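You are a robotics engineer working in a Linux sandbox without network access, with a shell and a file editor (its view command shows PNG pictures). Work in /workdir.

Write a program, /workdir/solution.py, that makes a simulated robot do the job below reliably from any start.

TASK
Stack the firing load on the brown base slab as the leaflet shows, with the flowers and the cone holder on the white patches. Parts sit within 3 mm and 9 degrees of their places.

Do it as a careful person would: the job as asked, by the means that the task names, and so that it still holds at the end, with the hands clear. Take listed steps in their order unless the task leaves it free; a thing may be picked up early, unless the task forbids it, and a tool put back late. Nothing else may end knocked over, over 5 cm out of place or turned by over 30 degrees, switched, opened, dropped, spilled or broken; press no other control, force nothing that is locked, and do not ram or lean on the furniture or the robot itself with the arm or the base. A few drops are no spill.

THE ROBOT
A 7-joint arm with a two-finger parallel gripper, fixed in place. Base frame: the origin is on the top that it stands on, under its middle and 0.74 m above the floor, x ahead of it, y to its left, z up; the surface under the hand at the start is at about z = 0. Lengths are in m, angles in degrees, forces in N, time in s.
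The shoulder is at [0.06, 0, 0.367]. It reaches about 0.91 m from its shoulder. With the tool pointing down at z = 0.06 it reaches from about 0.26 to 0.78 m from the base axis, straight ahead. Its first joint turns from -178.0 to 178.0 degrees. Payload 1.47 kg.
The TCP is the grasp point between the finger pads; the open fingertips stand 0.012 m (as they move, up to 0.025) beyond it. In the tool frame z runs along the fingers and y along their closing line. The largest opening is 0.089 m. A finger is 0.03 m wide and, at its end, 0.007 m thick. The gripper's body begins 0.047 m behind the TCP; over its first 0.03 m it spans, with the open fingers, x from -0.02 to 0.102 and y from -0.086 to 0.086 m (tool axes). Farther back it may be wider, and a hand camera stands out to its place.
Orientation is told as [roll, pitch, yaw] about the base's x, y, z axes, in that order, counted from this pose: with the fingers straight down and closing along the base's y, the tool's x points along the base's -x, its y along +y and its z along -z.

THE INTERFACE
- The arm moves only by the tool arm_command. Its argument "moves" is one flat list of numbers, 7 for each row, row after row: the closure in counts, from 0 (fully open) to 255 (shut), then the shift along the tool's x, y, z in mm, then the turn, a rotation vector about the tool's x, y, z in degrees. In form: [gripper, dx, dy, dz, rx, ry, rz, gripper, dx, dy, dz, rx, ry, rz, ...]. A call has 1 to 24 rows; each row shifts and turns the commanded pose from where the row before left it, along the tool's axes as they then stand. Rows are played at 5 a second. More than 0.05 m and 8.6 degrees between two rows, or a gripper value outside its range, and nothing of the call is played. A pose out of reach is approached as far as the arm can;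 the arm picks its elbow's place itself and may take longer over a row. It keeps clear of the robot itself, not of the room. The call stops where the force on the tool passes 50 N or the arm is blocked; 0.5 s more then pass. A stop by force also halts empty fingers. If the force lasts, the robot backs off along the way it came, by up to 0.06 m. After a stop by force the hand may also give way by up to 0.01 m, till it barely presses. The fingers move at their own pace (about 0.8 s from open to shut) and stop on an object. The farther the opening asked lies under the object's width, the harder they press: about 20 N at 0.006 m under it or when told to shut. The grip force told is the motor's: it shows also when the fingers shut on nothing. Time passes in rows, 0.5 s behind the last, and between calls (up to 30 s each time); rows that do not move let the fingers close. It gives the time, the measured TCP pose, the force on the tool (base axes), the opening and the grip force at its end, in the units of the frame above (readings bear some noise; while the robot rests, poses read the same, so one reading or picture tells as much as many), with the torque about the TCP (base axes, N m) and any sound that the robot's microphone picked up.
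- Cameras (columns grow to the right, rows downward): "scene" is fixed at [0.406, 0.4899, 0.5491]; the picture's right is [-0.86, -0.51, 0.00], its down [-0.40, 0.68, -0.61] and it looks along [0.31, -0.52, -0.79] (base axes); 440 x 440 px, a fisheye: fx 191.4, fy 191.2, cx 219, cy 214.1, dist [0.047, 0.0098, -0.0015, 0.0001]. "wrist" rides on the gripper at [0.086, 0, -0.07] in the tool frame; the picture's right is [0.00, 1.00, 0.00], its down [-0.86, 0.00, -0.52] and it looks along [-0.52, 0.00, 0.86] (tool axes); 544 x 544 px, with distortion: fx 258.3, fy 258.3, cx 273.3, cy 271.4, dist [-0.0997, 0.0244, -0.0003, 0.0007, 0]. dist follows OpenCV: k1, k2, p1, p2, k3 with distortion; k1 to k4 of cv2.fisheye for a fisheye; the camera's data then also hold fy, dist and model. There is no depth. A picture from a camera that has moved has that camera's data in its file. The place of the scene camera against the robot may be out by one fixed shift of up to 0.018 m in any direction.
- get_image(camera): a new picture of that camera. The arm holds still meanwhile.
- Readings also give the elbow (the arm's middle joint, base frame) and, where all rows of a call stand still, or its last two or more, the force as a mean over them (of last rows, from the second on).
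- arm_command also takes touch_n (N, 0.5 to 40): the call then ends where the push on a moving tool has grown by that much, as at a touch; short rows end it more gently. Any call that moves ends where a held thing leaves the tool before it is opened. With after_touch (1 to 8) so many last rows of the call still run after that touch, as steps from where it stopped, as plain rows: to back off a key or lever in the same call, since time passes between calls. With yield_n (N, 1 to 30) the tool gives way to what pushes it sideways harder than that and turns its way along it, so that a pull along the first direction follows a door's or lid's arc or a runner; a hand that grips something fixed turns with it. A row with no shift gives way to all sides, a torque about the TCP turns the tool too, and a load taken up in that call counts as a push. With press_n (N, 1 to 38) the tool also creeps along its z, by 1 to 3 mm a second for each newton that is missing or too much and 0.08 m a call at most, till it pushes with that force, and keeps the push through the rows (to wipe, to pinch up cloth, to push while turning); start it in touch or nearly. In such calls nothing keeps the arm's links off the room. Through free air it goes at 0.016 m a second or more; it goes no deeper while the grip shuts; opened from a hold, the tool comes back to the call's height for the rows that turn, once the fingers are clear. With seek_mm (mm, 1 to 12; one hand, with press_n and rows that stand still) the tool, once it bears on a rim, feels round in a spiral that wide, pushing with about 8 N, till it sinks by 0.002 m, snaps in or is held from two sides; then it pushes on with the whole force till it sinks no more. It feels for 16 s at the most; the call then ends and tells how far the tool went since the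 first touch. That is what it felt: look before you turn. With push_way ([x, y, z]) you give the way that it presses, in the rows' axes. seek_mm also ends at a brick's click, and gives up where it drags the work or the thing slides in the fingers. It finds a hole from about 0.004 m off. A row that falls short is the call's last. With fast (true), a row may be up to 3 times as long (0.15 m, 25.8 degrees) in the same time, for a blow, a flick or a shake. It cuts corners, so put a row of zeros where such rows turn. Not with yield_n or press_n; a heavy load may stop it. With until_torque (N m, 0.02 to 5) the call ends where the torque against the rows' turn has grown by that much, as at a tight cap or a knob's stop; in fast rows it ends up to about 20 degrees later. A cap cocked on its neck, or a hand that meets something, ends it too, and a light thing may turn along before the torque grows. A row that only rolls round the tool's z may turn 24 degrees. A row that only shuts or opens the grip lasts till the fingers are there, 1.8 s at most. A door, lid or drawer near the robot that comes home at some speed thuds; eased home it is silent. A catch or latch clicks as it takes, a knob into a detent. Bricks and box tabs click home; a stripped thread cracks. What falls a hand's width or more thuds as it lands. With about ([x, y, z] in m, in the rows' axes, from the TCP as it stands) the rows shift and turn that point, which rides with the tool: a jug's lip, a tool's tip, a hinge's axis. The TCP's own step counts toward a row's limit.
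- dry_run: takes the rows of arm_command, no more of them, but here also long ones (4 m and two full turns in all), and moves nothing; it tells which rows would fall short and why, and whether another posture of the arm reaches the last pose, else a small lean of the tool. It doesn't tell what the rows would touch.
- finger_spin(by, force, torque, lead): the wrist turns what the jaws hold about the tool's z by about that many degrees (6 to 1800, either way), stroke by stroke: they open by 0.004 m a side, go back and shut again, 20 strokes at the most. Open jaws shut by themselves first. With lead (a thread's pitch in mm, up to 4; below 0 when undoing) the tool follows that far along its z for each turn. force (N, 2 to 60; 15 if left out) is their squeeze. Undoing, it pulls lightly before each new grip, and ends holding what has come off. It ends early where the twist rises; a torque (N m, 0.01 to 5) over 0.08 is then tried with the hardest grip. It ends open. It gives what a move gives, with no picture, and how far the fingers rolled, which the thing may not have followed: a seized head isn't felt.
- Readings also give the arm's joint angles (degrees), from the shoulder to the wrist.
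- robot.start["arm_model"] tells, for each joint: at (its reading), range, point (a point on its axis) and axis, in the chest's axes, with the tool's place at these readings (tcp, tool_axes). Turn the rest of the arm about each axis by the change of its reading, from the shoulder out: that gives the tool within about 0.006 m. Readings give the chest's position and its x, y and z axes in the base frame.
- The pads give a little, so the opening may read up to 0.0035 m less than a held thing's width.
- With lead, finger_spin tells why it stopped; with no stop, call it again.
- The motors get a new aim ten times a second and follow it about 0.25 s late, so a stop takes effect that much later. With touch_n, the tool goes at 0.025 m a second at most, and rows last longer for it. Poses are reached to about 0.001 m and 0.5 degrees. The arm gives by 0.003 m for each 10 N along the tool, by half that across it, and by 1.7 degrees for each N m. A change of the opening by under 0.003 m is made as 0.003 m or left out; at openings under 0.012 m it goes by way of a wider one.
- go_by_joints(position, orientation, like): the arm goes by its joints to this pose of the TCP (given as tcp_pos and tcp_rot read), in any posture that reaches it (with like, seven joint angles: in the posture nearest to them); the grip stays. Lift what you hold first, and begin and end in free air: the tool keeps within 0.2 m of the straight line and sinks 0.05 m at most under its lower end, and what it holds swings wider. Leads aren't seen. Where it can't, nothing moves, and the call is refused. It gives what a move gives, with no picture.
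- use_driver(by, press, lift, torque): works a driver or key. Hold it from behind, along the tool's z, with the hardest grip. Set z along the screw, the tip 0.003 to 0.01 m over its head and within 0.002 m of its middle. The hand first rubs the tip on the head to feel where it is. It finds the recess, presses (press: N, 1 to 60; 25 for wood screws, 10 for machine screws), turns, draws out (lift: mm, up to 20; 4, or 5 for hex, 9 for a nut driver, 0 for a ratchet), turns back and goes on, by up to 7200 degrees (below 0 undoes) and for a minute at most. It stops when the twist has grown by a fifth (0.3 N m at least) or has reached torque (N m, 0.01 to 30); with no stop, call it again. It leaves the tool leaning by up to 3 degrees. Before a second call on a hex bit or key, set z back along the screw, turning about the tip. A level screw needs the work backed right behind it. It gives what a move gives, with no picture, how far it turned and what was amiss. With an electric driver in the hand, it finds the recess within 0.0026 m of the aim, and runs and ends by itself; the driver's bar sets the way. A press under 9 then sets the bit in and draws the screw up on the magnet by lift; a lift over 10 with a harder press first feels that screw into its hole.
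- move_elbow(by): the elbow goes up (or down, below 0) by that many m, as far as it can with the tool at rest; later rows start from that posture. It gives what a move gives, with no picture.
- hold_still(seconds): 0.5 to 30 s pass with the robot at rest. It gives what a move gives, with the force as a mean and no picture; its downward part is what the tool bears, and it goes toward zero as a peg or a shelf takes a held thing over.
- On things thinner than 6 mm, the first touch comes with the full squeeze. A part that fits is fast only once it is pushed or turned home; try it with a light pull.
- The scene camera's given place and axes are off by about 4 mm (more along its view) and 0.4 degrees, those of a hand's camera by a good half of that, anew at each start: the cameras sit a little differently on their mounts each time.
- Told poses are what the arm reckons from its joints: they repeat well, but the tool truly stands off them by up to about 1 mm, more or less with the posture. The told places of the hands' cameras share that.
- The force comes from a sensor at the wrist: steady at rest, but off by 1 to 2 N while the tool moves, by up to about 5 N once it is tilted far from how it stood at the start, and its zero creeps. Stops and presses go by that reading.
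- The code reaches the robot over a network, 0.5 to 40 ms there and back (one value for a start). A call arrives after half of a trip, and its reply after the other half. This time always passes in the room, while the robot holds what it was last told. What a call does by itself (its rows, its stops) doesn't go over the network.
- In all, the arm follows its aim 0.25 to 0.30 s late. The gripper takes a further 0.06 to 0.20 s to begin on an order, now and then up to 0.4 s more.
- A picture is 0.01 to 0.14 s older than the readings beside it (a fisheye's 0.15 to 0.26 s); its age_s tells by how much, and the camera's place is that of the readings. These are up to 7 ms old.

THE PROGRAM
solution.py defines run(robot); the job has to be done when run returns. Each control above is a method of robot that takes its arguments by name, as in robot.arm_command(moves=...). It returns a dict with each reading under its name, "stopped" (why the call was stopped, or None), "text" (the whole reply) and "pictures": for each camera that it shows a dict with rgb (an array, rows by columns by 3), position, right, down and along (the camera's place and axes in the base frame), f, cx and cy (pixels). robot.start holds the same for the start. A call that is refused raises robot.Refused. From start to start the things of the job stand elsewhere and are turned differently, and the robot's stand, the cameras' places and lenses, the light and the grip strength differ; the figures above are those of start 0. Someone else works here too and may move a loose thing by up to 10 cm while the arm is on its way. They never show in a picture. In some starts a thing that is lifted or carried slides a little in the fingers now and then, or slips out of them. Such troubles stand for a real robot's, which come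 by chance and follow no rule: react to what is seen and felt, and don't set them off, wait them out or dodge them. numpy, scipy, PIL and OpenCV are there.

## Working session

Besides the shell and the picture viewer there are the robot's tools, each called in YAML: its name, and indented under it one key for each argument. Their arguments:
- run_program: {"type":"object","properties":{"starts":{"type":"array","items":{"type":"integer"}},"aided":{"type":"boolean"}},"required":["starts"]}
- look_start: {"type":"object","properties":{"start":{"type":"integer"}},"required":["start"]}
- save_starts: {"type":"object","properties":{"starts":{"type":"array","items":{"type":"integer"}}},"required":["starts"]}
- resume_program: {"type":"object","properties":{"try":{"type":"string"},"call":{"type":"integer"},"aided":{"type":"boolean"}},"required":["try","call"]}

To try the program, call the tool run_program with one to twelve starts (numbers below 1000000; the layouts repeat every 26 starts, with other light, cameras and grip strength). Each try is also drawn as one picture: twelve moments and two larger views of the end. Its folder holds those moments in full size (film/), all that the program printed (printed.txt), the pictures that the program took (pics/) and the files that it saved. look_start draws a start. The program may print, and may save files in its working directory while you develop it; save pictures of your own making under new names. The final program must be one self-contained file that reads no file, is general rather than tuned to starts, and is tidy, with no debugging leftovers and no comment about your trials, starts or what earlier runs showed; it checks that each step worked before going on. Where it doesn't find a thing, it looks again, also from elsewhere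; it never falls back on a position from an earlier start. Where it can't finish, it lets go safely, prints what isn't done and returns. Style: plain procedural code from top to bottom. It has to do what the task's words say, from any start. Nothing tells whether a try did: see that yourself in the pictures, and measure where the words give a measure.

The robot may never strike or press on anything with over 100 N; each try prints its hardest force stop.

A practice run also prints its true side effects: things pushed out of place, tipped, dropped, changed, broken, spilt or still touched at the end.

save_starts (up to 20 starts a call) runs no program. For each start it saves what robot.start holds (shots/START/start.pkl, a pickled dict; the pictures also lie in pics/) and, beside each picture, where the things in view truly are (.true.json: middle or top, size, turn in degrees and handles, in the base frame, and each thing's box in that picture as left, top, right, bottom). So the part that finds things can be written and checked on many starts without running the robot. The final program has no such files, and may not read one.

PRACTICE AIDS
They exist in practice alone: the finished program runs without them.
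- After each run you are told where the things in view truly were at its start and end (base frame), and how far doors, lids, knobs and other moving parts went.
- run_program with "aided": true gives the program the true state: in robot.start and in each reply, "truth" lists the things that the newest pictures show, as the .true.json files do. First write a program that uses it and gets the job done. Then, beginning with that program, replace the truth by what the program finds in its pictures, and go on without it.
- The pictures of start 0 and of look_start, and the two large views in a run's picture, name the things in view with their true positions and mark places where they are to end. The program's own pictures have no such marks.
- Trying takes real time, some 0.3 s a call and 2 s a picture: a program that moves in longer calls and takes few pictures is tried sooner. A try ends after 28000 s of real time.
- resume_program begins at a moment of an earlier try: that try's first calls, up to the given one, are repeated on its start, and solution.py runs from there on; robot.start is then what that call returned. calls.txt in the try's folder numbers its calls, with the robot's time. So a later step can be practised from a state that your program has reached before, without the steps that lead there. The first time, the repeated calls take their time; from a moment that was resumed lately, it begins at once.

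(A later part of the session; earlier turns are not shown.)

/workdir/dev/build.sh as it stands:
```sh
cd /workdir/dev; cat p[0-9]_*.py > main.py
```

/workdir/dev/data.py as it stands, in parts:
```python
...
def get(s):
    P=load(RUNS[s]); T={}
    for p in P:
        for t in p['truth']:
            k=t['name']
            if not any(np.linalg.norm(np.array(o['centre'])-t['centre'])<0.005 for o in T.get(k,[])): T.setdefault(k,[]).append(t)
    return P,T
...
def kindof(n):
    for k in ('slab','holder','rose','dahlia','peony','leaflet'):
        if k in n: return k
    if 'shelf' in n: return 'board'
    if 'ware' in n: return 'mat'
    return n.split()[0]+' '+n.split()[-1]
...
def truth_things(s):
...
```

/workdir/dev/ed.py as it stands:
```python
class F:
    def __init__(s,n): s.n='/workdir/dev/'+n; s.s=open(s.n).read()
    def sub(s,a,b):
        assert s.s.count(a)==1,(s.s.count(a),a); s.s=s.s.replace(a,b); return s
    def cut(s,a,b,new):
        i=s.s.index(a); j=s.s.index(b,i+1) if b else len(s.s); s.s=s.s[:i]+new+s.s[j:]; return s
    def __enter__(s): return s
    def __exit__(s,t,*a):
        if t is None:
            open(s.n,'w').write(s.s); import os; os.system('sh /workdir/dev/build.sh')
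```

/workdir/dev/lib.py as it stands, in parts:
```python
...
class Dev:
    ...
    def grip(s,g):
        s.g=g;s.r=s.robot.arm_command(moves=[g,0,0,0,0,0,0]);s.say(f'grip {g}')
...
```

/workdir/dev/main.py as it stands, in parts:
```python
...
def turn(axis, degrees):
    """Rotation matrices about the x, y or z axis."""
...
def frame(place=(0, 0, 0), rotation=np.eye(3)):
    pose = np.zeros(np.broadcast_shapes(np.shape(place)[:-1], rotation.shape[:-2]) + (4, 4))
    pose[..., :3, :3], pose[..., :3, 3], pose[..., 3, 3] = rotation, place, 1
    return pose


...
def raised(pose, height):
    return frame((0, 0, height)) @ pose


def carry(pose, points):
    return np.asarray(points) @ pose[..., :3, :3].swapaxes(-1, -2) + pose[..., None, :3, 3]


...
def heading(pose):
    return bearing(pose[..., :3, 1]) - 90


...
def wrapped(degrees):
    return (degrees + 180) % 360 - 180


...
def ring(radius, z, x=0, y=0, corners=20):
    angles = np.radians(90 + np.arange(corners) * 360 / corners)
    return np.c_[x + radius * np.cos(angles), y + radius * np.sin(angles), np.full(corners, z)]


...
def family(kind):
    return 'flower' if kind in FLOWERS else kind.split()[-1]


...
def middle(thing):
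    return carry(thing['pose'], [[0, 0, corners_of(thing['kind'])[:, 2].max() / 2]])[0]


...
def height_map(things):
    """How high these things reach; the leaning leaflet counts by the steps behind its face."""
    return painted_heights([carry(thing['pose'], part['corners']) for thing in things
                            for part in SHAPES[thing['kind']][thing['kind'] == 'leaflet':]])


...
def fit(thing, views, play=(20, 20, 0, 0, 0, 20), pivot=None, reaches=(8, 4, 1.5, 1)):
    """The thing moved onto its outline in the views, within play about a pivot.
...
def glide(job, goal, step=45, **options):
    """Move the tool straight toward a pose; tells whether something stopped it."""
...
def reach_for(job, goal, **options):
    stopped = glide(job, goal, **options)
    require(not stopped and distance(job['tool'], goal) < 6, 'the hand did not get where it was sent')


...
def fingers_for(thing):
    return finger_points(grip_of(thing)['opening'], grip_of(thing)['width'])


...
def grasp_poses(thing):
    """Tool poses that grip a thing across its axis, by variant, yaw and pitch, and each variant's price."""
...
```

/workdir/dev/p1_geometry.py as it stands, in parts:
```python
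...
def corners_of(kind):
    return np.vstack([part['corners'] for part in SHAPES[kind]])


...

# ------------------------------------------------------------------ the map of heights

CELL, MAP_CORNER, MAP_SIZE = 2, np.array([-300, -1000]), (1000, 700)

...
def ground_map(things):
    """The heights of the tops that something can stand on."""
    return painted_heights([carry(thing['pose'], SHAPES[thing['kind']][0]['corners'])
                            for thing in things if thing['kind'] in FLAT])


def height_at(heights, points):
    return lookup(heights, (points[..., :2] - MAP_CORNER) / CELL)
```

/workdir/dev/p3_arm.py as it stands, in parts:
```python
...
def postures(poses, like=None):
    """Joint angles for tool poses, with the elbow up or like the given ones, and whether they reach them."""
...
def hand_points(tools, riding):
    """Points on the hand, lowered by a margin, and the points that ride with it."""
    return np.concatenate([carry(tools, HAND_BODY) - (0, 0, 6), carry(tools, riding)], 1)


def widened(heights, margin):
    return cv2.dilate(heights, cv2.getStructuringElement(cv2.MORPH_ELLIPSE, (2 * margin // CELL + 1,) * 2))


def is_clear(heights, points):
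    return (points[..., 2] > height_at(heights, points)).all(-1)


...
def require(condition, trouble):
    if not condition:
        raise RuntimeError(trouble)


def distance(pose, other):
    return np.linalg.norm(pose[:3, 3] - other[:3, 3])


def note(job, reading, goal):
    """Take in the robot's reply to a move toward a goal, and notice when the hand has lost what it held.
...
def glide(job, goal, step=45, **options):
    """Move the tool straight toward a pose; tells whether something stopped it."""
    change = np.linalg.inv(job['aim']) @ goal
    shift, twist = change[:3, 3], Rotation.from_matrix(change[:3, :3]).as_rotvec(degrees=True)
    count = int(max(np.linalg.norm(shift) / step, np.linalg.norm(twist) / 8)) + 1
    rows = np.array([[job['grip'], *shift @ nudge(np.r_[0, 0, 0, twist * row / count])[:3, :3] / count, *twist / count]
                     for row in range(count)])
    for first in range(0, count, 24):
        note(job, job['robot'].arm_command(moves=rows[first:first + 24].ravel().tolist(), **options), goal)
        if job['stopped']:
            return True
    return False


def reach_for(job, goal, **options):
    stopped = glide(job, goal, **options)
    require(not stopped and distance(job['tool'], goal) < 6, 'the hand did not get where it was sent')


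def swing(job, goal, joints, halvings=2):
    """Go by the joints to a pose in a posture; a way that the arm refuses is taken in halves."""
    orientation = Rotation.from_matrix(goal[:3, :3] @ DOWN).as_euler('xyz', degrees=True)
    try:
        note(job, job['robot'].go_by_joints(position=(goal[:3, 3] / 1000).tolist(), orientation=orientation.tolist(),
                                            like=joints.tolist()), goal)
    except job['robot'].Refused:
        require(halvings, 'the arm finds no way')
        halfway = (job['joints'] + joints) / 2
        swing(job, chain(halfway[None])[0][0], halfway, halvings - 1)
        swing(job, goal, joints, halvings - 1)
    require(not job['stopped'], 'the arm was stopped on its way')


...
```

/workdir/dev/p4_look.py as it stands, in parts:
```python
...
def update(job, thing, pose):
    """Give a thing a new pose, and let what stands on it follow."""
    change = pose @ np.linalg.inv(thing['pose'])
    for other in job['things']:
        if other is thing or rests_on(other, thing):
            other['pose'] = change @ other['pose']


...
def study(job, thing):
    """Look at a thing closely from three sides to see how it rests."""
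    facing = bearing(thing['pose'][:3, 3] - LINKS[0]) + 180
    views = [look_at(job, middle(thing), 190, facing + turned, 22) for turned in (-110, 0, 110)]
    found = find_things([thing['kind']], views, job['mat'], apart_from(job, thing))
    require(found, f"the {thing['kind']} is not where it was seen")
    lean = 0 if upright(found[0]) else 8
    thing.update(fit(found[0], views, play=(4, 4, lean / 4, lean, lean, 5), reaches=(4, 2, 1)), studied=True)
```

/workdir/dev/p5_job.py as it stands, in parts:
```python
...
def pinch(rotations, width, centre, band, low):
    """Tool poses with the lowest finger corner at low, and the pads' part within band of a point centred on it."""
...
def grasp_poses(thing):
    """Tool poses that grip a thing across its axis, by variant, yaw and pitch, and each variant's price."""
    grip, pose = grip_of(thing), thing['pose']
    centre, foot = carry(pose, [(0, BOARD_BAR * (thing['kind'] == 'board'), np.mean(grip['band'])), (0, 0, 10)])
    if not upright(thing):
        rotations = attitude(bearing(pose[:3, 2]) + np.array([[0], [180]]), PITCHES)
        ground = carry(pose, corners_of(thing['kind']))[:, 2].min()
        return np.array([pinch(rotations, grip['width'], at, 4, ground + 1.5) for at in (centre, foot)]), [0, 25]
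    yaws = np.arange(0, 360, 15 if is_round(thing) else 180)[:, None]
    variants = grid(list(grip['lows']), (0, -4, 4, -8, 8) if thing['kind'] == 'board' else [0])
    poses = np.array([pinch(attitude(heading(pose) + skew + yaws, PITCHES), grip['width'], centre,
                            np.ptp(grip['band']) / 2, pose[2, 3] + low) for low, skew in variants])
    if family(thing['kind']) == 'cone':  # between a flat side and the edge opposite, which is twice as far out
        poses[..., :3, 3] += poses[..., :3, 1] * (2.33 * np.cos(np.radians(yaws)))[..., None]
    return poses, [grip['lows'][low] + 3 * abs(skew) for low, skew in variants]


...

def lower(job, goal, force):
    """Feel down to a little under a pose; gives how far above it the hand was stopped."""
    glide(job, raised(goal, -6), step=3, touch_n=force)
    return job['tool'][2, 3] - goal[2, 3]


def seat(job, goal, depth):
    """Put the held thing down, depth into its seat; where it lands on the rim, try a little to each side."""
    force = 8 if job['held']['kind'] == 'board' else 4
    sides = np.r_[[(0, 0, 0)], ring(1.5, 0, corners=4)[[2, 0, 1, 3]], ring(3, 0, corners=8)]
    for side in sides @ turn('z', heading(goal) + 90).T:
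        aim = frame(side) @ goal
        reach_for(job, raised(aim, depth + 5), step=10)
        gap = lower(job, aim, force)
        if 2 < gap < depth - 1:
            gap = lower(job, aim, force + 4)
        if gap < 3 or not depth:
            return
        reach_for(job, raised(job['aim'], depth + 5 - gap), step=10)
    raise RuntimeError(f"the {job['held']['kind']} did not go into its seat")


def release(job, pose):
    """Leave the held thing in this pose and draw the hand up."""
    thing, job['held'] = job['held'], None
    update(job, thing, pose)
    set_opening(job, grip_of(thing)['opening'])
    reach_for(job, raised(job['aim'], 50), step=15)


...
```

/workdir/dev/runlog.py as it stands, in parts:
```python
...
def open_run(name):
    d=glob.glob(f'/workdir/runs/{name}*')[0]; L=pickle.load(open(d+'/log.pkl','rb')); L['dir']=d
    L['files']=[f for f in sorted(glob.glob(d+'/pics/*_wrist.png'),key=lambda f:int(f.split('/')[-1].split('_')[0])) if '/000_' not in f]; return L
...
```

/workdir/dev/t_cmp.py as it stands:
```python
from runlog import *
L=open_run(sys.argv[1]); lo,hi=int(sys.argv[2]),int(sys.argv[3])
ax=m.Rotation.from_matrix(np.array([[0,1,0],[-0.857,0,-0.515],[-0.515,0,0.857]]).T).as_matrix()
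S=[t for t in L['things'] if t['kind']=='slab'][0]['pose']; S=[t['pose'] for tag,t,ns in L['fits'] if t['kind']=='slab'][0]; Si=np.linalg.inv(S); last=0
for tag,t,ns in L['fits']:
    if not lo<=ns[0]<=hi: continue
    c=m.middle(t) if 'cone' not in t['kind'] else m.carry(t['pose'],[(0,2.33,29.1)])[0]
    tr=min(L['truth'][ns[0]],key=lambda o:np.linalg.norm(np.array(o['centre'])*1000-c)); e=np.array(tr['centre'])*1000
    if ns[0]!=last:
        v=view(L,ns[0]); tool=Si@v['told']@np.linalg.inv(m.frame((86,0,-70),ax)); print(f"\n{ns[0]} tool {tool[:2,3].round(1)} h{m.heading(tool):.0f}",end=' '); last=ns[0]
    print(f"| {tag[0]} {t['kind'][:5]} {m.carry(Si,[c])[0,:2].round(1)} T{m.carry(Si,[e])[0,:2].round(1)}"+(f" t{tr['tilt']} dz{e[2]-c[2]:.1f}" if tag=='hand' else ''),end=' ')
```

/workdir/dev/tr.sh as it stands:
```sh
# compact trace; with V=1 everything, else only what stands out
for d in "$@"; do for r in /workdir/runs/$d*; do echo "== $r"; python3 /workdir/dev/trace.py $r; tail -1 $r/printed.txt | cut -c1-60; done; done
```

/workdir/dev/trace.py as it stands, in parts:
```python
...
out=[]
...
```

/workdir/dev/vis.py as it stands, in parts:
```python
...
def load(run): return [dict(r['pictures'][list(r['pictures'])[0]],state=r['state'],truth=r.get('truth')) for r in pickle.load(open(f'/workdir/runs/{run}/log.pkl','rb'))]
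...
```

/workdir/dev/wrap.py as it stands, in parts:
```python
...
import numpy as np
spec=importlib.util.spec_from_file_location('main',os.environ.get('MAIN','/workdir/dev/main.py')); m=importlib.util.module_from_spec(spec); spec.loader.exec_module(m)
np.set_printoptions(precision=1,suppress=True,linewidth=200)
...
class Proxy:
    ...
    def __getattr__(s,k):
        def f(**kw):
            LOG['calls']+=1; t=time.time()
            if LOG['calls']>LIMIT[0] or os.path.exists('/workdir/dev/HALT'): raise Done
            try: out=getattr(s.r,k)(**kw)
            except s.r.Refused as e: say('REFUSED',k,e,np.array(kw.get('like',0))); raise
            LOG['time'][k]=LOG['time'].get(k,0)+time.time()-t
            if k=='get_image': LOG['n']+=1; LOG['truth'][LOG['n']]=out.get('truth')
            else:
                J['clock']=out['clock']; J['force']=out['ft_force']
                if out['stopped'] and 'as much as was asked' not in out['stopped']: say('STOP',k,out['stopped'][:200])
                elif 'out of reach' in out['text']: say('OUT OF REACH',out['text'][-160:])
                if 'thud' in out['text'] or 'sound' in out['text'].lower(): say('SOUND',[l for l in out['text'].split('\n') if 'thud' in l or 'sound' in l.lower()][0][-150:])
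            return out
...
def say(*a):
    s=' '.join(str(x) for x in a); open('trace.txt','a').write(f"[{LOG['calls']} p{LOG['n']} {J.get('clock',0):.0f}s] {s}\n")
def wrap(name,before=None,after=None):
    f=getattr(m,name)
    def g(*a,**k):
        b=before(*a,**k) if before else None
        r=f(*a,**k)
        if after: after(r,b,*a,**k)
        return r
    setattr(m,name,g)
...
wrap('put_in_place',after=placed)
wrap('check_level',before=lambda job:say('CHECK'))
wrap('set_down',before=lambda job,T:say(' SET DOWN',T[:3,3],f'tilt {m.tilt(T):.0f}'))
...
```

```bash
cd /workdir/dev; cat > /tmp/e.py <<'EOF'
import sys; sys.path.insert(0,'/workdir/dev')
from ed import F
with F('p5_job.py') as f:
    f.cut("def lower(","def release",'''def lower(job, goal, force):
    """Feel down to a little under a pose; gives how far above it the hand was stopped."""
    glide(job, raised(goal, -12), step=3, touch_n=force)
    return job['tool'][2, 3] - goal[2, 3]


def seat(job, goal, depth):
    """Put the held thing down, depth into its seat; where it lands on the rim, try a little to each side."""
    force = 8 if job['held']['kind'] == 'board' else 4
    sides = np.r_[[(0, 0, 0)], ring(1.5, 0, corners=4)[[2, 0, 1, 3]], ring(3, 0, corners=8)]
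    for side in sides @ turn('z', heading(goal) + 90).T:
        aim = frame(side) @ goal
        reach_for(job, raised(aim, job['aim'][2, 3] - goal[2, 3]))
        gap = lower(job, aim, force)
        if 2.5 < gap < depth - 1:
            gap = lower(job, aim, force + 4)
        if gap < 0.6 * depth or not depth:
            return
        reach_for(job, raised(job['aim'], depth + 2), step=10)
    raise RuntimeError(f"the {job['held']['kind']} did not go into its seat")


''')
with F('wrap.py') as f:
    f.sub("wrap('check_level',","wrap('require',before=lambda c,t:None if c else say('  REQ',J.get('last')))\nwrap('check_level',")
    f.sub("J['clock']=out['clock'];","J['clock']=out['clock']; J['last']=(k,(out['stopped'] or '')[:60],out['tcp_pos'],out['ft_force'],out['width']);")
EOF
python /tmp/e.py; cat > /tmp/s.py <<'EOF'
import sys;sys.path.insert(0,'/workdir/dev')
from runlog import *
L=open_run('018_start25')
for e in L['err']:
    if 94<=e[0]<=100: print(e)
EOF
python /tmp/s.py; grep -n "p2[12] " /workdir/runs/018_start25/trace.txt | cut -c1-150 | tail -5
```

```text
(94, False, array([-0.02,  0.11, -0.14]), array([ 534.1, -228.2,  106.4]))
(96, False, array([-0.01,  0.08, -0.1 ]), array([ 534.1, -228.2,  106.4]))
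(97, False, array([-0.51,  0.65, -0.87]), array([ 533.6, -227.6,  159.2]))
(98, False, array([ 0.24, -0.05, -0.3 ]), array([818.4, -62.8, 159.7]))
(99, False, array([ 2.44, -0.15,  5.49]), array([820.6, -62.9, 125.9]))
(100, False, array([-1. ,  0.5, -5.1]), array([819.6, -62.4, 274.9]))
20:[95 p22 128s]   holder s0.90 [ 0.6 -1.1]
21:[95 p22 128s]  off [-0.4 -1.1]
22:[95 p22 128s] PICK green [822 -62  41] y-132 p-24 
23:[99 p22 135s] ## Setback: the hand did not get where it was sent
24:[100 p22 137s] CHECK
```

```bash
cd /workdir/dev; cat > /tmp/e.py <<'EOF'
import sys; sys.path.insert(0,'/workdir/dev')
from ed import F
with F('p3_arm.py') as f:
    f.cut("            return True\n    return False","def swing",'''            return True
    if distance(job['tool'], goal) > 1.5:  # a stretched arm lags
        note(job, job['robot'].hold_still(seconds=1), goal)
    return False


def reach_for(job, goal, **options):
    stopped = glide(job, goal, **options)
    if not stopped and distance(job['tool'], goal) > 2:
        stopped = glide(job, goal, **options)
    require(not stopped and distance(job['tool'], goal) < 5, 'the hand did not get where it was sent')


''')
EOF
python /tmp/e.py; cat > /tmp/s.py <<'EOF'
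import sys;sys.path.insert(0,'/workdir/dev')
from runlog import *
np.set_printoptions(precision=1,suppress=True,linewidth=200)
L=open_run('018_start25'); t=[t for tag,t,ns in L['fits'] if ns[0]==104 and t['kind']=='tall prop'][0]
F,mat=truth_things(25); print(m.middle(t),t['pose'][:3,2],'local',m.carry(np.linalg.inv(mat),[m.middle(t)]))
others=[x for x in F if m.distance(x['pose'],t['pose'])>60 and x['kind'] not in ('rose',) and not (x['kind']=='short prop' and x['pose'][0,3]>740)]
P=m.grasp_poses(t)[0]; Q=P.reshape(-1,4,4); q,ok=m.postures(Q); hand=m.hand_points(Q,m.fingers_for(t)); H=m.height_map(others)
h=sum(m.is_clear(m.widened(H,k),hand).astype(int) for k in (0,2,4,6,10,14,20)); print(m.PITCHES)
for i in range(0,len(Q),20): print(int(m.wrapped(m.heading(Q[i]))),' '.join(f"{q[j,3]:2.0f}/{q[j,6]:.0f}/{h[j]}" if ok[j] else '-' for j in range(i,i+20)))
EOF
python /tmp/s.py
```

```text
[844.6 139.3  11.3] [ 0.7  0.7 -0. ] local [[480.3   9.8  11.3]]
[-66 -60 -54 -48 -42 -36 -30 -24 -18 -12  -6   0   6  12  18  24  30  36  42  48]
47 - - - - - - - - - - - - - - - - - 34/111/0 41/97/0 44/84/0
-132 45/-126/0 46/-118/0 45/-108/5 44/-96/7 41/-83/7 34/-69/7 - - - - - - - - - - - - - -
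47 - - - - - - - - - - - - - - 34/129/0 48/120/0 55/109/0 59/96/0 61/83/0 62/70/0
-132 61/-137/0 62/-130/0 62/-121/0 62/-110/0 61/-97/0 59/-84/0 55/-71/2 48/-60/5 34/-51/4 - - - - - - - - - - -
```

```bash
cd /workdir/dev; cat > /tmp/e.py <<'EOF'
import sys; sys.path.insert(0,'/workdir/dev')
from ed import F
with F('p4_look.py') as f:
    f.cut("    thing.update(fit(found[0], views",None,'''    thing.update(fit(found[0], views, play=(4, 4, lean / 4, lean, lean, 5), reaches=(4, 2, 1)), studied=True)
    sunk_by = height_at(ground_map(job['things']), middle(thing)) - lowest(thing)
    thing['pose'] = raised(thing['pose'], np.clip(sunk_by, 0, 4))
''')
with F('p1_geometry.py') as f:
    f.sub('''

# ------------------------------------------------------------------ the map of heights''','''

def lowest(thing):
    return carry(thing['pose'], corners_of(thing['kind']))[:, 2].min()


# ------------------------------------------------------------------ the map of heights''')
with F('p5_job.py') as f:
    f.sub('''        ground = carry(pose, corners_of(thing['kind']))[:, 2].min()
        return np.array([pinch(rotations, grip['width'], at, 4, ground + 1.5) for at in (centre, foot)]), [0, 25]
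''','''        return np.array([pinch(rotations, grip['width'], at, 4, lowest(thing) + 1.5) for at in (centre, foot)]), [0, 25]
''')
EOF
python /tmp/e.py; python t_plan.py 25 | cut -c1-200
```

```text
25 19 61s short prop ASIDE: 0 p0 q4 55 > 0 p0 q4 85 | tall prop ASIDE: 0 p48 q4 45 > 0 p48 q4 134 | tall prop ASIDE: 0 p-18 q4 108 > 0 p72 q4 140
```

run_program:
  starts: [25,11,22,12]
  aided: true

```text
start 25: the program ran to its end; ended at 823 s after 589 calls; force stops 0; side effects: none; picture: runs/019_start25/film.png
truly, at the start (base frame, m): kiln base slab middle [0.504, -0.199, 0.026], turned 46.0 degrees; tall kiln prop middle [0.845, 0.139, 0.013], turned 137.0 degrees; tall kiln prop middle [0.71, 0.031, 0.056], turned 65.0 degrees; tall kiln prop middle [0.653, 0.131, 0.056], turned 57.0 degrees; kiln shelf board middle [0.405, -0.451, 0.029], turned 46.0 degrees; short kiln prop middle [0.672, 0.183, 0.047], turned -132.0 degrees; short kiln prop middle [0.672, 0.062, 0.047], turned -99.0 degrees; short kiln prop middle [0.745, 0.127, 0.047], turned 180.0 degrees; kiln shelf board middle [0.286, -0.336, 0.029], turned 46.0 degrees; unfired rose middle [0.769, 0.055, 0.03], turned 39.0 degrees; unfired dahlia middle [0.839, 0.007, 0.028], turned 110.0 degrees; unfired peony middle [0.637, -0.303, 0.03], turned 172.0 degrees; cone holder middle [0.611, -0.239, 0.02], turned 46.0 degrees; green firing cone middle [0.821, -0.061, 0.041], turned 46.0 degrees; white firing cone middle [0.724, -0.161, 0.041], turned 46.0 degrees; blue firing cone middle [0.773, -0.111, 0.041], turned 46.0 degrees
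truly, at the end (base frame, m): kiln base slab middle [0.504, -0.199, 0.026], turned 46.0 degrees; tall kiln prop middle [0.588, -0.18, 0.074], turned 109.0 degrees; tall kiln prop middle [0.468, -0.165, 0.074], turned 68.0 degrees; kiln shelf board middle [0.505, -0.2, 0.105], turned 46.0 degrees; short kiln prop middle [0.469, -0.165, 0.144], turned -84.0 degrees; short kiln prop middle [0.588, -0.18, 0.144], turned 156.0 degrees; kiln shelf board middle [0.505, -0.199, 0.166], turned 46.0 degrees; unfired rose middle [0.523, -0.14, 0.048], turned 47.0 degrees; unfired dahlia middle [0.454, -0.226, 0.125], turned 95.0 degrees; unfired peony middle [0.528, -0.148, 0.127], turned 178.0 degrees; cone holder middle [0.535, -0.229, 0.038], turned 46.0 degrees; green firing cone middle [0.514, -0.25, 0.063], turned 46.0 degrees; kiln ware board middle [0.518, -0.213, 0.012], turned 46.0 degrees; firing load leaflet middle [0.295, -0.017, 0.133], turned 45.0 degrees
Setback: the tall prop is not where it was seen
calls 589 pics 109 1217s {'arm_command': 660, 'go_by_joints': 256, 'hold_still': 123, 'get_image': 81}

start 11: the program ran to its end; ended at 659 s after 439 calls; force stops 0; side effects: none; picture: runs/019_start11/film.png
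truly, at the start (base frame, m): kiln base slab middle [0.458, 0.45, 0.026], turned -176.0 degrees; tall kiln prop middle [0.277, 0.344, 0.056], turned -58.0 degrees; tall kiln prop middle [0.102, 0.391, 0.056], turned -8.0 degrees; tall kiln prop middle [0.04, 0.541, 0.056], turned 125.0 degrees; kiln shelf board middle [0.68, 0.538, 0.029], turned 180.0 degrees; short kiln prop middle [0.359, 0.578, 0.047], turned -170.0 degrees; short kiln prop middle [0.093, 0.603, 0.047], turned -93.0 degrees; short kiln prop middle [0.059, 0.375, 0.047], turned -81.0 degrees; kiln shelf board middle [0.68, 0.373, 0.029], turned 180.0 degrees; unfired rose middle [0.163, 0.366, 0.03], turned 72.0 degrees; unfired dahlia middle [0.08, 0.485, 0.028], turned 180.0 degrees; unfired peony middle [0.279, 0.461, 0.03], turned -5.0 degrees; cone holder middle [0.43, 0.565, 0.02], turned -180.0 degrees; green firing cone middle [0.11, 0.568, 0.041], turned 180.0 degrees; white firing cone middle [0.25, 0.568, 0.041], turned 180.0 degrees; blue firing cone middle [0.18, 0.568, 0.041], turned 180.0 degrees
truly, at the end (base frame, m): kiln base slab middle [0.458, 0.45, 0.026], turned -176.0 degrees; tall kiln prop middle [0.384, 0.492, 0.074], turned -5.0 degrees; kiln shelf board middle [0.459, 0.45, 0.105], turned -176.0 degrees; short kiln prop middle [0.462, 0.4, 0.144], turned -57.0 degrees; short kiln prop middle [0.527, 0.502, 0.144], turned -54.0 degrees; short kiln prop middle [0.384, 0.492, 0.144], turned -4.0 degrees; kiln shelf board middle [0.459, 0.45, 0.166], turned -176.0 degrees; unfired rose middle [0.406, 0.419, 0.048], turned 95.0 degrees; unfired peony middle [0.406, 0.43, 0.127], turned 47.0 degrees; cone holder middle [0.456, 0.493, 0.038], turned -176.0 degrees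; blue firing cone middle [0.426, 0.491, 0.063], turned -176.0 degrees; kiln ware board middle [0.43, 0.455, 0.012], turned 180.0 degrees; firing load leaflet middle [0.526, 0.163, 0.133], turned 177.0 degrees
calls 439 pics 77 1021s {'arm_command': 577, 'go_by_joints': 182, 'hold_still': 97, 'get_image': 61}

start 22: the program ran to its end; ended at 637 s after 475 calls; force stops 0; side effects: none; picture: runs/019_start22/film.png
truly, at the start (base frame, m): kiln base slab middle [0.541, 0.004, 0.026], turned 135.0 degrees; tall kiln prop middle [0.317, 0.093, 0.056], turned -57.0 degrees; tall kiln prop middle [0.262, 0.115, 0.056], turned 101.0 degrees; tall kiln prop middle [0.206, 0.226, 0.056], turned 93.0 degrees; kiln shelf board middle [0.791, -0.1, 0.029], turned 135.0 degrees; short kiln prop middle [0.159, 0.112, 0.012], turned 137.0 degrees; short kiln prop middle [0.344, 0.192, 0.047], turned -140.0 degrees; short kiln prop middle [0.27, 0.207, 0.047], turned -47.0 degrees; kiln shelf board middle [0.674, -0.217, 0.029], turned 135.0 degrees; unfired rose middle [0.356, 0.26, 0.03], turned 129.0 degrees; unfired dahlia middle [0.329, 0.352, 0.028], turned 169.0 degrees; unfired peony middle [0.491, 0.152, 0.03], turned 0.0 degrees; cone holder middle [0.66, 0.072, 0.02], turned 67.0 degrees; green firing cone middle [0.408, 0.324, 0.041], turned 135.0 degrees; white firing cone middle [0.507, 0.225, 0.041], turned 135.0 degrees; blue firing cone middle [0.458, 0.274, 0.041], turned 135.0 degrees
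truly, at the end (base frame, m): kiln base slab middle [0.541, 0.004, 0.026], turned 135.0 degrees; tall kiln prop middle [0.523, 0.088, 0.074], turned -148.0 degrees; kiln shelf board middle [0.542, 0.004, 0.166], turned 135.0 degrees; short kiln prop middle [0.524, 0.088, 0.144], turned 60.0 degrees; short kiln prop middle [0.507, -0.031, 0.144], turned -151.0 degrees; short kiln prop middle [0.626, -0.014, 0.144], turned -54.0 degrees; kiln shelf board middle [0.542, 0.004, 0.105], turned 135.0 degrees; unfired rose middle [0.482, 0.025, 0.048], turned 171.0 degrees; unfired peony middle [0.49, 0.029, 0.127], turned 124.0 degrees; cone holder middle [0.571, 0.033, 0.038], turned 134.0 degrees; blue firing cone middle [0.551, 0.054, 0.063], turned 134.0 degrees; kiln ware board middle [0.555, 0.018, 0.012], turned 135.0 degrees; firing load leaflet middle [0.365, -0.202, 0.133], turned 133.0 degrees
calls 475 pics 85 964s {'arm_command': 533, 'go_by_joints': 191, 'hold_still': 88, 'get_image': 60}

start 12: the program ran to its end; ended at 584 s after 418 calls; force stops 0; side effects: none; picture: runs/019_start12/film.png
truly, at the start (base frame, m): kiln base slab middle [0.543, 0.004, 0.026], turned 136.0 degrees; tall kiln prop middle [0.322, 0.112, 0.056], turned 5.0 degrees; tall kiln prop middle [0.239, 0.13, 0.056], turned -57.0 degrees; tall kiln prop middle [0.292, 0.329, 0.056], turned -118.0 degrees; kiln shelf board middle [0.794, -0.096, 0.029], turned 136.0 degrees; short kiln prop middle [0.466, -0.076, 0.047], turned -9.0 degrees; short kiln prop middle [0.331, 0.241, 0.047], turned -165.0 degrees; short kiln prop middle [0.261, 0.246, 0.047], turned 103.0 degrees; kiln shelf board middle [0.68, -0.214, 0.029], turned 136.0 degrees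; unfired rose middle [0.387, 0.225, 0.03], turned 136.0 degrees; unfired dahlia middle [0.338, 0.372, 0.028], turned 149.0 degrees; unfired peony middle [0.163, 0.2, 0.03], turned -128.0 degrees; cone holder middle [0.699, 0.025, 0.02], turned 105.0 degrees; green firing cone middle [0.405, 0.322, 0.041], turned 136.0 degrees; white firing cone middle [0.505, 0.224, 0.041], turned 136.0 degrees; blue firing cone middle [0.455, 0.273, 0.041], turned 136.0 degrees
truly, at the end (base frame, m): kiln base slab middle [0.543, 0.004, 0.026], turned 136.0 degrees; tall kiln prop middle [0.628, -0.012, 0.074], turned 140.0 degrees; tall kiln prop middle [0.509, -0.032, 0.074], turned -110.0 degrees; kiln shelf board middle [0.544, 0.004, 0.166], turned 136.0 degrees; short kiln prop middle [0.509, -0.032, 0.144], turned 83.0 degrees; short kiln prop middle [0.628, -0.012, 0.144], turned -114.0 degrees; kiln shelf board middle [0.544, 0.004, 0.105], turned 136.0 degrees; unfired rose middle [0.485, 0.023, 0.048], turned 121.0 degrees; unfired dahlia middle [0.57, -0.046, 0.125], turned -178.0 degrees; unfired peony middle [0.493, 0.028, 0.127], turned -84.0 degrees; cone holder middle [0.573, 0.034, 0.038], turned 136.0 degrees; blue firing cone middle [0.552, 0.054, 0.063], turned 136.0 degrees; kiln ware board middle [0.557, 0.018, 0.012], turned 136.0 degrees; firing load leaflet middle [0.38, -0.22, 0.133], turned 135.0 degrees
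calls 418 pics 75 878s {'arm_command': 476, 'go_by_joints': 168, 'hold_still': 84, 'get_image': 56}
```

```bash
cd /workdir/dev; sh tr.sh 019 | cut -c1-200 | grep -v "mount\|^calls" | head -90
```

```text
== /workdir/runs/019_start11
28 p9 survey dahlia 0.51 19
53 p16 rose [162 366 30] y-79 p-6; rose s0.87/24 [-2.6 1.2]; hand s0.84 [2.4 3. 0.]; off [1.5 0.3]
ho
97 p22 short [93 603 47] y-77 p-0; SET DOWN [190.3 477.3 12.] tilt 0
gr wh bl C ta ta ta C
258 p46 board [680 538 28] y-172 p-42;
da pe C sh sh sh C bo
== /workdir/runs/019_start12
28 p9 survey 19
ro ho gr wh bl C ta ta ta C bo da pe C sh sh sh C bo
== /workdir/runs/019_start22
28 p9 survey short prop L 0.64 19
ro ho
94 p22 green [410 325 41] y-224 p-0; off [-1.5 0.4]
wh bl C ta ta ta C bo da pe C sh sh
379 p70 study short prop s0.72 tilt 92
379 p70 short [160 113 13] y-134 p24 lying; SET DOWN [317.5 266.5 25.8] tilt 92
409 p75 study short prop s0.89 tilt 90
409 p75 short [348 250 25] y-209 p30 lying; SET DOWN [616.8 108.6 12.] tilt 0
sh C bo
== /workdir/runs/019_start25
28 p9 survey board 0.56, board 0.55, holder 0.51, tall prop 0.48, dahlia 0.47, rose 0.45, peony L 0.44, tall prop L 0.42 19
ro ho
98 p22 CHECK AGAIN
ho gr C ho wh bl C ta
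240 p46 tall [672 63 56] y51 p-0; tall s0.34 [-0.2 -0.6]; REQ ('hold_still', '', [0.6724, 0.0626, 0.1457], [0.1, 0.0, 0.3], 0.0374)
246 p47 ## Setback: the tall prop is not where it was seen
C
271 p55 survey tall prop L 0.75 19
ta
306 p61 study tall prop s0.78 tilt 91
306 p61 tall [844 139 13] y-133 p-36 lying; SET DOWN [643. -69.4 25.1] tilt 91
341 p66 study tall prop s0.87 tilt 90
341 p66 tall [645 -114 24] y-87 p-48 lying; SET DOWN [687.1 -70. 12.] tilt 0
ta C bo
421 p79 dahlia [838 8 28] y-153 p-24; dahlia s0.82/12 [2.8 0.9]; hand s0.85 [3.6 0.7 -18.]; gap -11.5 [-1.3 -0.4] NO TOUCH
pe
472 p88 CHECK dahlia s0.77/37 [-2.1 -0.7]
da C sh sh sh C bo
```

```bash
cd /workdir/dev; cat > score.py <<'EOF'
from runlog import *
import os
def score(d):
    L=pickle.load(open(d+'/log.pkl','rb')); T=[L['truth'][n] for n in sorted(L['truth']) if L['truth'][n]]
    if not T: return
    S=[[t for t in x if 'slab' in t['name']] for x in T]; S=[s[0] for s in S if s][-1]
    est=[t for t in L['things'] if t['kind']=='slab'][0]['pose']
    yaw=m.heading(est) if abs(m.wrapped(m.heading(est)-S['yaw']))<0.6 else S['yaw']
    bases={'slab':m.frame((*np.array(S['centre'][:2])*1000,12),m.turn('z',yaw))}; out=[]
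    for kind,base,at in m.STEPS:
        p=bases[base]@m.frame(at); bases.setdefault(kind,p); c=m.middle(dict(kind=kind,pose=p)) if 'cone' not in kind else m.carry(p,[(0,2.33,29.1)])[0]
        e=None
        for x in T[::-1]:
            cand=[t for t in x if kindof(t['name'])==kind and np.linalg.norm(np.array(t['centre'])*1000-c)<25]
            if cand: t=cand[0]; e=np.array(t['centre'])*1000-c; break
        if e is None: out.append(kind[:2]+' ??'); continue
        tw=0 if m.family(kind) in m.ROUND else abs(m.wrapped(t['yaw']-yaw))
        out.append(f"{kind[:2]} {np.linalg.norm(e[:2]):.1f}"+(f"z{e[2]:.0f}" if abs(e[2])>1.5 else '')+(f"y{tw:.0f}" if tw>1.5 else '')+(f"t{t['tilt']}" if t.get('tilt',0)>1 else ''))
    print(os.path.basename(d),' '.join(out))
for a in sys.argv[1:]:
    for d in sorted(glob.glob(f'/workdir/runs/{a}*')): score(d)
EOF
python score.py 017_start2 018 019; V=1 python trace.py /workdir/runs/019_start25 | sed -n 5,11p | cut -c1-260; python t_cmp.py 019_start11 17 19; echo; python t_cmp.py 019_start25 20 32 | cut -c1-200
```

```text
017_start2 ro 0.5 ho 1.0 gr 1.2 wh 0.2 bl 0.2 ta 0.7 ta 0.6 ta 0.7 bo 1.0 da 0.8 pe 0.6 sh 1.2 sh 0.6 sh 0.7 bo 0.0
018_start14 ro 0.5 ho 0.8 gr 1.2 wh 0.9 bl 0.9 ta 0.0 ta 0.4 ta 0.6 bo 0.0 da 0.6 pe 1.3 sh 0.0 sh 0.4 sh 0.6 bo 0.0
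018_start25 ro 1.4 ho 1.1 gr 1.6 wh 1.4 bl 1.2 ta 0.3 ta 0.6 ta 0.3 bo 1.0 da 1.7 pe 0.6 sh 1.0 sh 0.6 sh 0.3 bo 1.0
018_start3 ro 1.6 ho 0.8 gr 0.1 wh 0.8 bl 1.5 ta 0.5 ta 0.2 ta 0.5 bo 1.0 da 0.7 pe 1.0 sh 0.5 sh 0.9 sh 0.5 bo 0.0
018_start8 ro 2.0 ho 1.0 gr 1.0 wh 1.0 bl 1.3 ta 1.0 ta 1.0 ta 1.0 bo 1.0 da 2.2 pe 1.4 sh 1.4 sh 1.4 sh 1.4 bo 2.2
019_start11 ro 1.2 ho 1.3 gr 0.4 wh 1.5 bl 1.3 ta 0.3 ta 0.4 ta 1.0 bo 1.0 da 0.4 pe 1.7 sh 0.7 sh 0.4 sh 1.0 bo 1.0
019_start12 ro 1.3 ho 0.8 gr 0.2 wh 0.9 bl 0.8 ta 0.8 ta 0.7 ta 0.2 bo 1.0 da 0.9 pe 1.5 sh 0.8 sh 0.7 sh 1.1 bo 1.0
019_start22 ro 1.9 ho 0.7 gr 1.0 wh 0.7 bl 0.9 ta 0.5 ta 0.9 ta 0.4 bo 1.0 da 1.6 pe 0.5 sh 1.4 sh 0.9 sh 0.6 bo 1.0
019_start25 ro 1.0 ho 1.1 gr 1.1 wh 0.9 bl 0.8 ta 0.7 ta 0.5 ta 0.3 bo 1.4 da 0.7 pe 0.6 sh 1.2 sh 1.2 sh 0.3 bo 1.0
76 p19 holder [611 -238 19] y47 p-0; holder s0.93 [-0. -0.7]; w26.1; hand s0.78 [0. -0. -0.5]; slab s0.85 [-0.6 -0.9]; gap -1.1 [0.8 -0.3]; slab s0.80 [-0.1 0.2]; holder s0.93 [0.3 -1.6]
98 p22 CHECK slab s0.82 [-0.3 0.8]; holder s0.89 [0.3 0.3]; rose s0.98 [0.5 0.2]; AGAIN
105 p24 holder [534 -229 37] y46 p0; holder s0.94 [0.1 -1.1]; w26.1; hand s0.64 [-0. 0. -0.7]; slab s0.85 [0.3 -1.]; gap -0.6 [1.2 -0.5]; slab s0.80 [-0. 0.1]; holder s0.91 [0.8 -1.1]; off [-0.2 -1.3]
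123 p27 green [822 -62 41] y-133 p-24; green s0.77 [0.5 0.1]; w13.7; hand s0.60 [0. -0. 0.2]; holder s0.94 [0.8 1.3]; gap 0.2 [0.2 -0.7]; slab s0.87 [0.5 0.7]; holder s0.96 [-0.4 -1.8]
144 p30 CHECK slab s0.85 [-1. 0.]; holder s0.87 [0. 0.]; rose s0.95 [-0.1 0.2]; green s0.89 [0.3 -0.6]; off [-0.8 -0.2]
151 p32 holder [535 -229 37] y46 p0; holder s0.89 [-0.3 -0.9]; w26.1; hand s0.19 [0. -0. -0.5]; slab s0.79 [0.3 -0.5]; gap -0.6 [-0.1 -0.5]; slab s0.83 [0. -0.2]; holder s0.88 [0.1 -0.6]; off [-0.4 -0.5]
169 p35 white [725 -163 41] y44 p-0; white s0.73 [-0.5 -0.8]; w14.0; hand s0.67 [0. -0. -1.2]; holder s0.81 [0.5 0.]; gap -1.1 [-0.2 -0.]; slab s0.84 [-0.2 -0.1]; holder s0.89 [0.1 0.7]; white s0.97/37 [-0.4 -1.]; off [-0.4 -0.]

17 tool [300.3  65.9] h-263 | r rose [303.6  62.9] T[300.5  64.3] 
18 tool [54.6 29.2] h-240 | h rose [52.  28.2] T[52.6 27.4] t0 dz-0.5 | r slab [0. 0.] T[ 0.6 -0.2] 
19 tool [57.4 29.5] h-240 | r slab [0.1 0. ] T[ 0.6 -0.2] | r rose [56.6 28.3] T[54.6 27.3] 

20 tool [  45.9 -104.8] h0 | r holde [  44.9 -104.9] T[  44.8 -105.2] 
21 tool [ -0.2 -42.6] h-0 | h holde [ -0.6 -42.3] T[ -1.4 -42.8] t0 dz2.0 | r slab [-1.  -0.4] T[-0.6 -0.4] 
22 tool [ -0.5 -42.7] h-0 | r slab [-1.  -0.2] T[-0.6 -0.4] | r holde [ -1.9 -43.6] T[ -1.4 -44.2] 
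23 tool [11.4  6.3] h30 | r slab [-0.6  0.5] T[-0.6 -0.4] | r holde [ -1.1 -42.8] T[ -1.4 -44.2] | r rose [54.7 28.4] T[55.1 26.9] 
25 tool [ -1.  -42.9] h-0 | r holde [ -1.8 -43.6] T[ -1.4 -44.2] 
26 tool [ -0.4 -41.8] h-0 | h holde [ -0.7 -41.4] T[ -0.7 -42.1] t0 dz0.8 | r slab [-1.1 -0.4] T[-0.6 -0.4] 
27 tool [ -0.8 -42.8] h-0 | r slab [-1.  -0.3] T[-0.6 -0.4] | r holde [ -1.2 -43.7] T[ -0.7 -43.5] 
28 tool [ 314.8 -133.2] h-179 | r green [ 319.7 -132.3] T[ 318.7 -133. ] 
29 tool [-33.7 -42.7] h-180 | h green [-29.5 -42.5] T[-30.4 -42.9] t1 dz-0.2 | r holde [  0.3 -43.4] T[ -0.7 -43.5] 
30 tool [-33.3 -43.2] h-180 | r slab [-0.1 -0.2] T[-0.6 -0.4] | r holde [ -0.3 -44.2] T[ -1.4 -44.2] 
31 tool [11.9  6.5] h30 | r slab [-0.8  0.5] T[-0.6 -0.4] | r holde [ -1.1 -43.4] T[ -1.4 -44.2] | r rose [54.6 28.6] T[55.1 26.9] | r green [-30.8 -43.1] T[-30.4 -44.4] 
```

```bash
cd /workdir/dev; ls; wc -l p*.py main.py; cat build.sh; cat wrap.py
```

```text
__pycache__
build.sh
cal.pkl
data.py
ed.py
kin.py
lib.py
main.py
mont.py
p1_geometry.py
p2_vision.py
p3_arm.py
p4_look.py
p5_job.py
runlog.py
score.py
short.sh
t_ba.py
t_cal.py
t_cmp.py
t_conf.py
t_hand.py
t_hand2.py
t_hand3.py
t_leaf.py
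t_plan.py
t_replay.py
t_shape.py
t_sight.py
t_why.py
tr.sh
trace.py
vis.py
wrap.py
   206 p1_geometry.py
   391 p2_vision.py
   200 p3_arm.py
   124 p4_look.py
   385 p5_job.py
  1306 main.py
  2612 total
cd /workdir/dev; cat p[0-9]_*.py > main.py
import sys,time,pickle,traceback,os,importlib.util
import numpy as np
spec=importlib.util.spec_from_file_location('main',os.environ.get('MAIN','/workdir/dev/main.py')); m=importlib.util.module_from_spec(spec); spec.loader.exec_module(m)
np.set_printoptions(precision=1,suppress=True,linewidth=200)
LOG=dict(fits=[],n=0,calls=0,truth={},time={},err=[]); J={}; STOP=[None]; LIMIT=[1000]
class Done(BaseException): pass
class Proxy:
    def __init__(s,r): s.r=r; s.start=r.start; s.Refused=r.Refused
    def __getattr__(s,k):
        def f(**kw):
            LOG['calls']+=1; t=time.time()
            if LOG['calls']>LIMIT[0] or os.path.exists('/workdir/dev/HALT'): raise Done
            try: out=getattr(s.r,k)(**kw)
            except s.r.Refused as e: say('REFUSED',k,e,np.array(kw.get('like',0))); raise
            LOG['time'][k]=LOG['time'].get(k,0)+time.time()-t
            if k=='get_image': LOG['n']+=1; LOG['truth'][LOG['n']]=out.get('truth')
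            else:
                J['clock']=out['clock']; J['last']=(k,(out['stopped'] or '')[:60],out['tcp_pos'],out['ft_force'],out['width']); J['force']=out['ft_force']
                if out['stopped'] and 'as much as was asked' not in out['stopped']: say('STOP',k,out['stopped'][:200])
                elif 'out of reach' in out['text']: say('OUT OF REACH',out['text'][-160:])
                if 'thud' in out['text'] or 'sound' in out['text'].lower(): say('SOUND',[l for l in out['text'].split('\n') if 'thud' in l or 'sound' in l.lower()][0][-150:])
            return out
        return f
def say(*a):
    s=' '.join(str(x) for x in a); open('trace.txt','a').write(f"[{LOG['calls']} p{LOG['n']} {J.get('clock',0):.0f}s] {s}\n")
def wrap(name,before=None,after=None):
    f=getattr(m,name)
    def g(*a,**k):
        b=before(*a,**k) if before else None
        r=f(*a,**k)
        if after: after(r,b,*a,**k)
        return r
    setattr(m,name,g)
def short(t): return t['kind'].replace(' cone','').replace(' prop','')
def snapped(v,b,job): v['n']=LOG['n']; J['job']=job; LOG.setdefault('width',{})[LOG['n']]=job['width']; LOG.update(mount=job['mount'],grey=job['grey'],mat=job.get('mat'))
wrap('snap',after=snapped)
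def keep(tag,t,views): LOG['fits'].append((tag,{k:t[k] for k in ('kind','pose','sunk','support') if k in t},[v['n'] for v in views]))
def refitted(r,b,job,thing,views,*a,**k):
    if len(views)>3: return
    keep('refit',r,views); say(' ',short(thing),f"s{r['support']:.2f}"+(f"/{r['in_sight']:.0f}" if r['in_sight']<40 else ''),(m.middle(r)-m.middle(thing))[:2])
wrap('refit',after=refitted)
def measured(r,g,job,view):
    t=job['held']; a=job['tool']@np.linalg.inv(g); b=job['tool']@np.linalg.inv(t['grasp']); R=m.turn('z',m.heading(job['tool']))
    f=m.fit(dict(t,pose=b),[m.expectant(view,[])],np.full(6,1e-3),reaches=(1,)); keep('hand',f,[view])
    ry=(m.Rotation.from_matrix(b[:3,:3]@a[:3,:3].T).as_rotvec(degrees=True)@R)[1]
    say(' hand',f"s{f['support']:.2f}",(b[:3,3]-a[:3,3])@R,f'ry{ry:.1f}' if abs(ry)>.05 else '')
wrap('measure_grasp',before=lambda job,view:job['held']['grasp'],after=measured)
wrap('lower',after=lambda r,b,job,goal,force:say(f' gap {r:.1f}',(job['tool']-goal)[:2,3],'' if job['stopped'] else 'NO TOUCH'))
wrap('note',after=lambda r,b,job,reading,goal:LOG['err'].append((LOG['calls'],bool(job['stopped']),(job['tool']-goal)[:3,3],job['tool'][:3,3])))
def picking(job,t,g):
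    T=t['pose']@g; say('PICK',short(t),m.middle(t).round().astype(int),f"y{m.heading(T):.0f} p{-np.degrees(np.arcsin(T[2,0])):.0f}",'' if m.upright(t) else 'lying')
wrap('pick',before=picking,after=lambda r,b,job,t,g:say(f" w{job['width']:.1f}"))
def placed(r,b,job,t,base,step,spin):
    if 'base' not in t: say(' AGAIN')
    else: say(' off',(np.linalg.inv(m.ideal_pose(t))@t['pose'])[:2,3])
    if STOP[0] and STOP[0](job): raise Done
wrap('put_in_place',after=placed)
wrap('require',before=lambda c,t:None if c else say('  REQ',J.get('last')))
wrap('check_level',before=lambda job:say('CHECK'))
wrap('set_down',before=lambda job,T:say(' SET DOWN',T[:3,3],f'tilt {m.tilt(T):.0f}'))
wrap('survey',after=lambda r,b,job:say('survey',', '.join(f"{t['kind']}{'' if m.upright(t) else ' L'} {t['support']:.2f}" for t in job['things'] if m.is_loose(t) and (t.get('support',1)<0.6 or not m.upright(t))),len(job['things'])))
wrap('study',after=lambda r,b,job,t:say('study',t['kind'],f"s{t['support']:.2f} tilt {m.tilt(t['pose']):.0f}"))
wrap('measure_mount',after=lambda r,b,job,*a:say('mount',np.round(job['mount'],2).tolist()))
m.print=lambda *a:(say('##',*a),print(*a))
def run(robot):
    t0=time.time()
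    try: m.run(Proxy(robot))
    except Done: pass
    except Exception: say(traceback.format_exc()); print(traceback.format_exc()[-600:])
    job=J['job']; LOG['things']=[{k:t[k] for k in ('kind','pose','step') if k in t} for t in job['things']]
    pickle.dump(LOG,open('log.pkl','wb')); print('calls',LOG['calls'],'pics',LOG['n'],f'{time.time()-t0:.0f}s',{k:round(v) for k,v in LOG['time'].items()})
```

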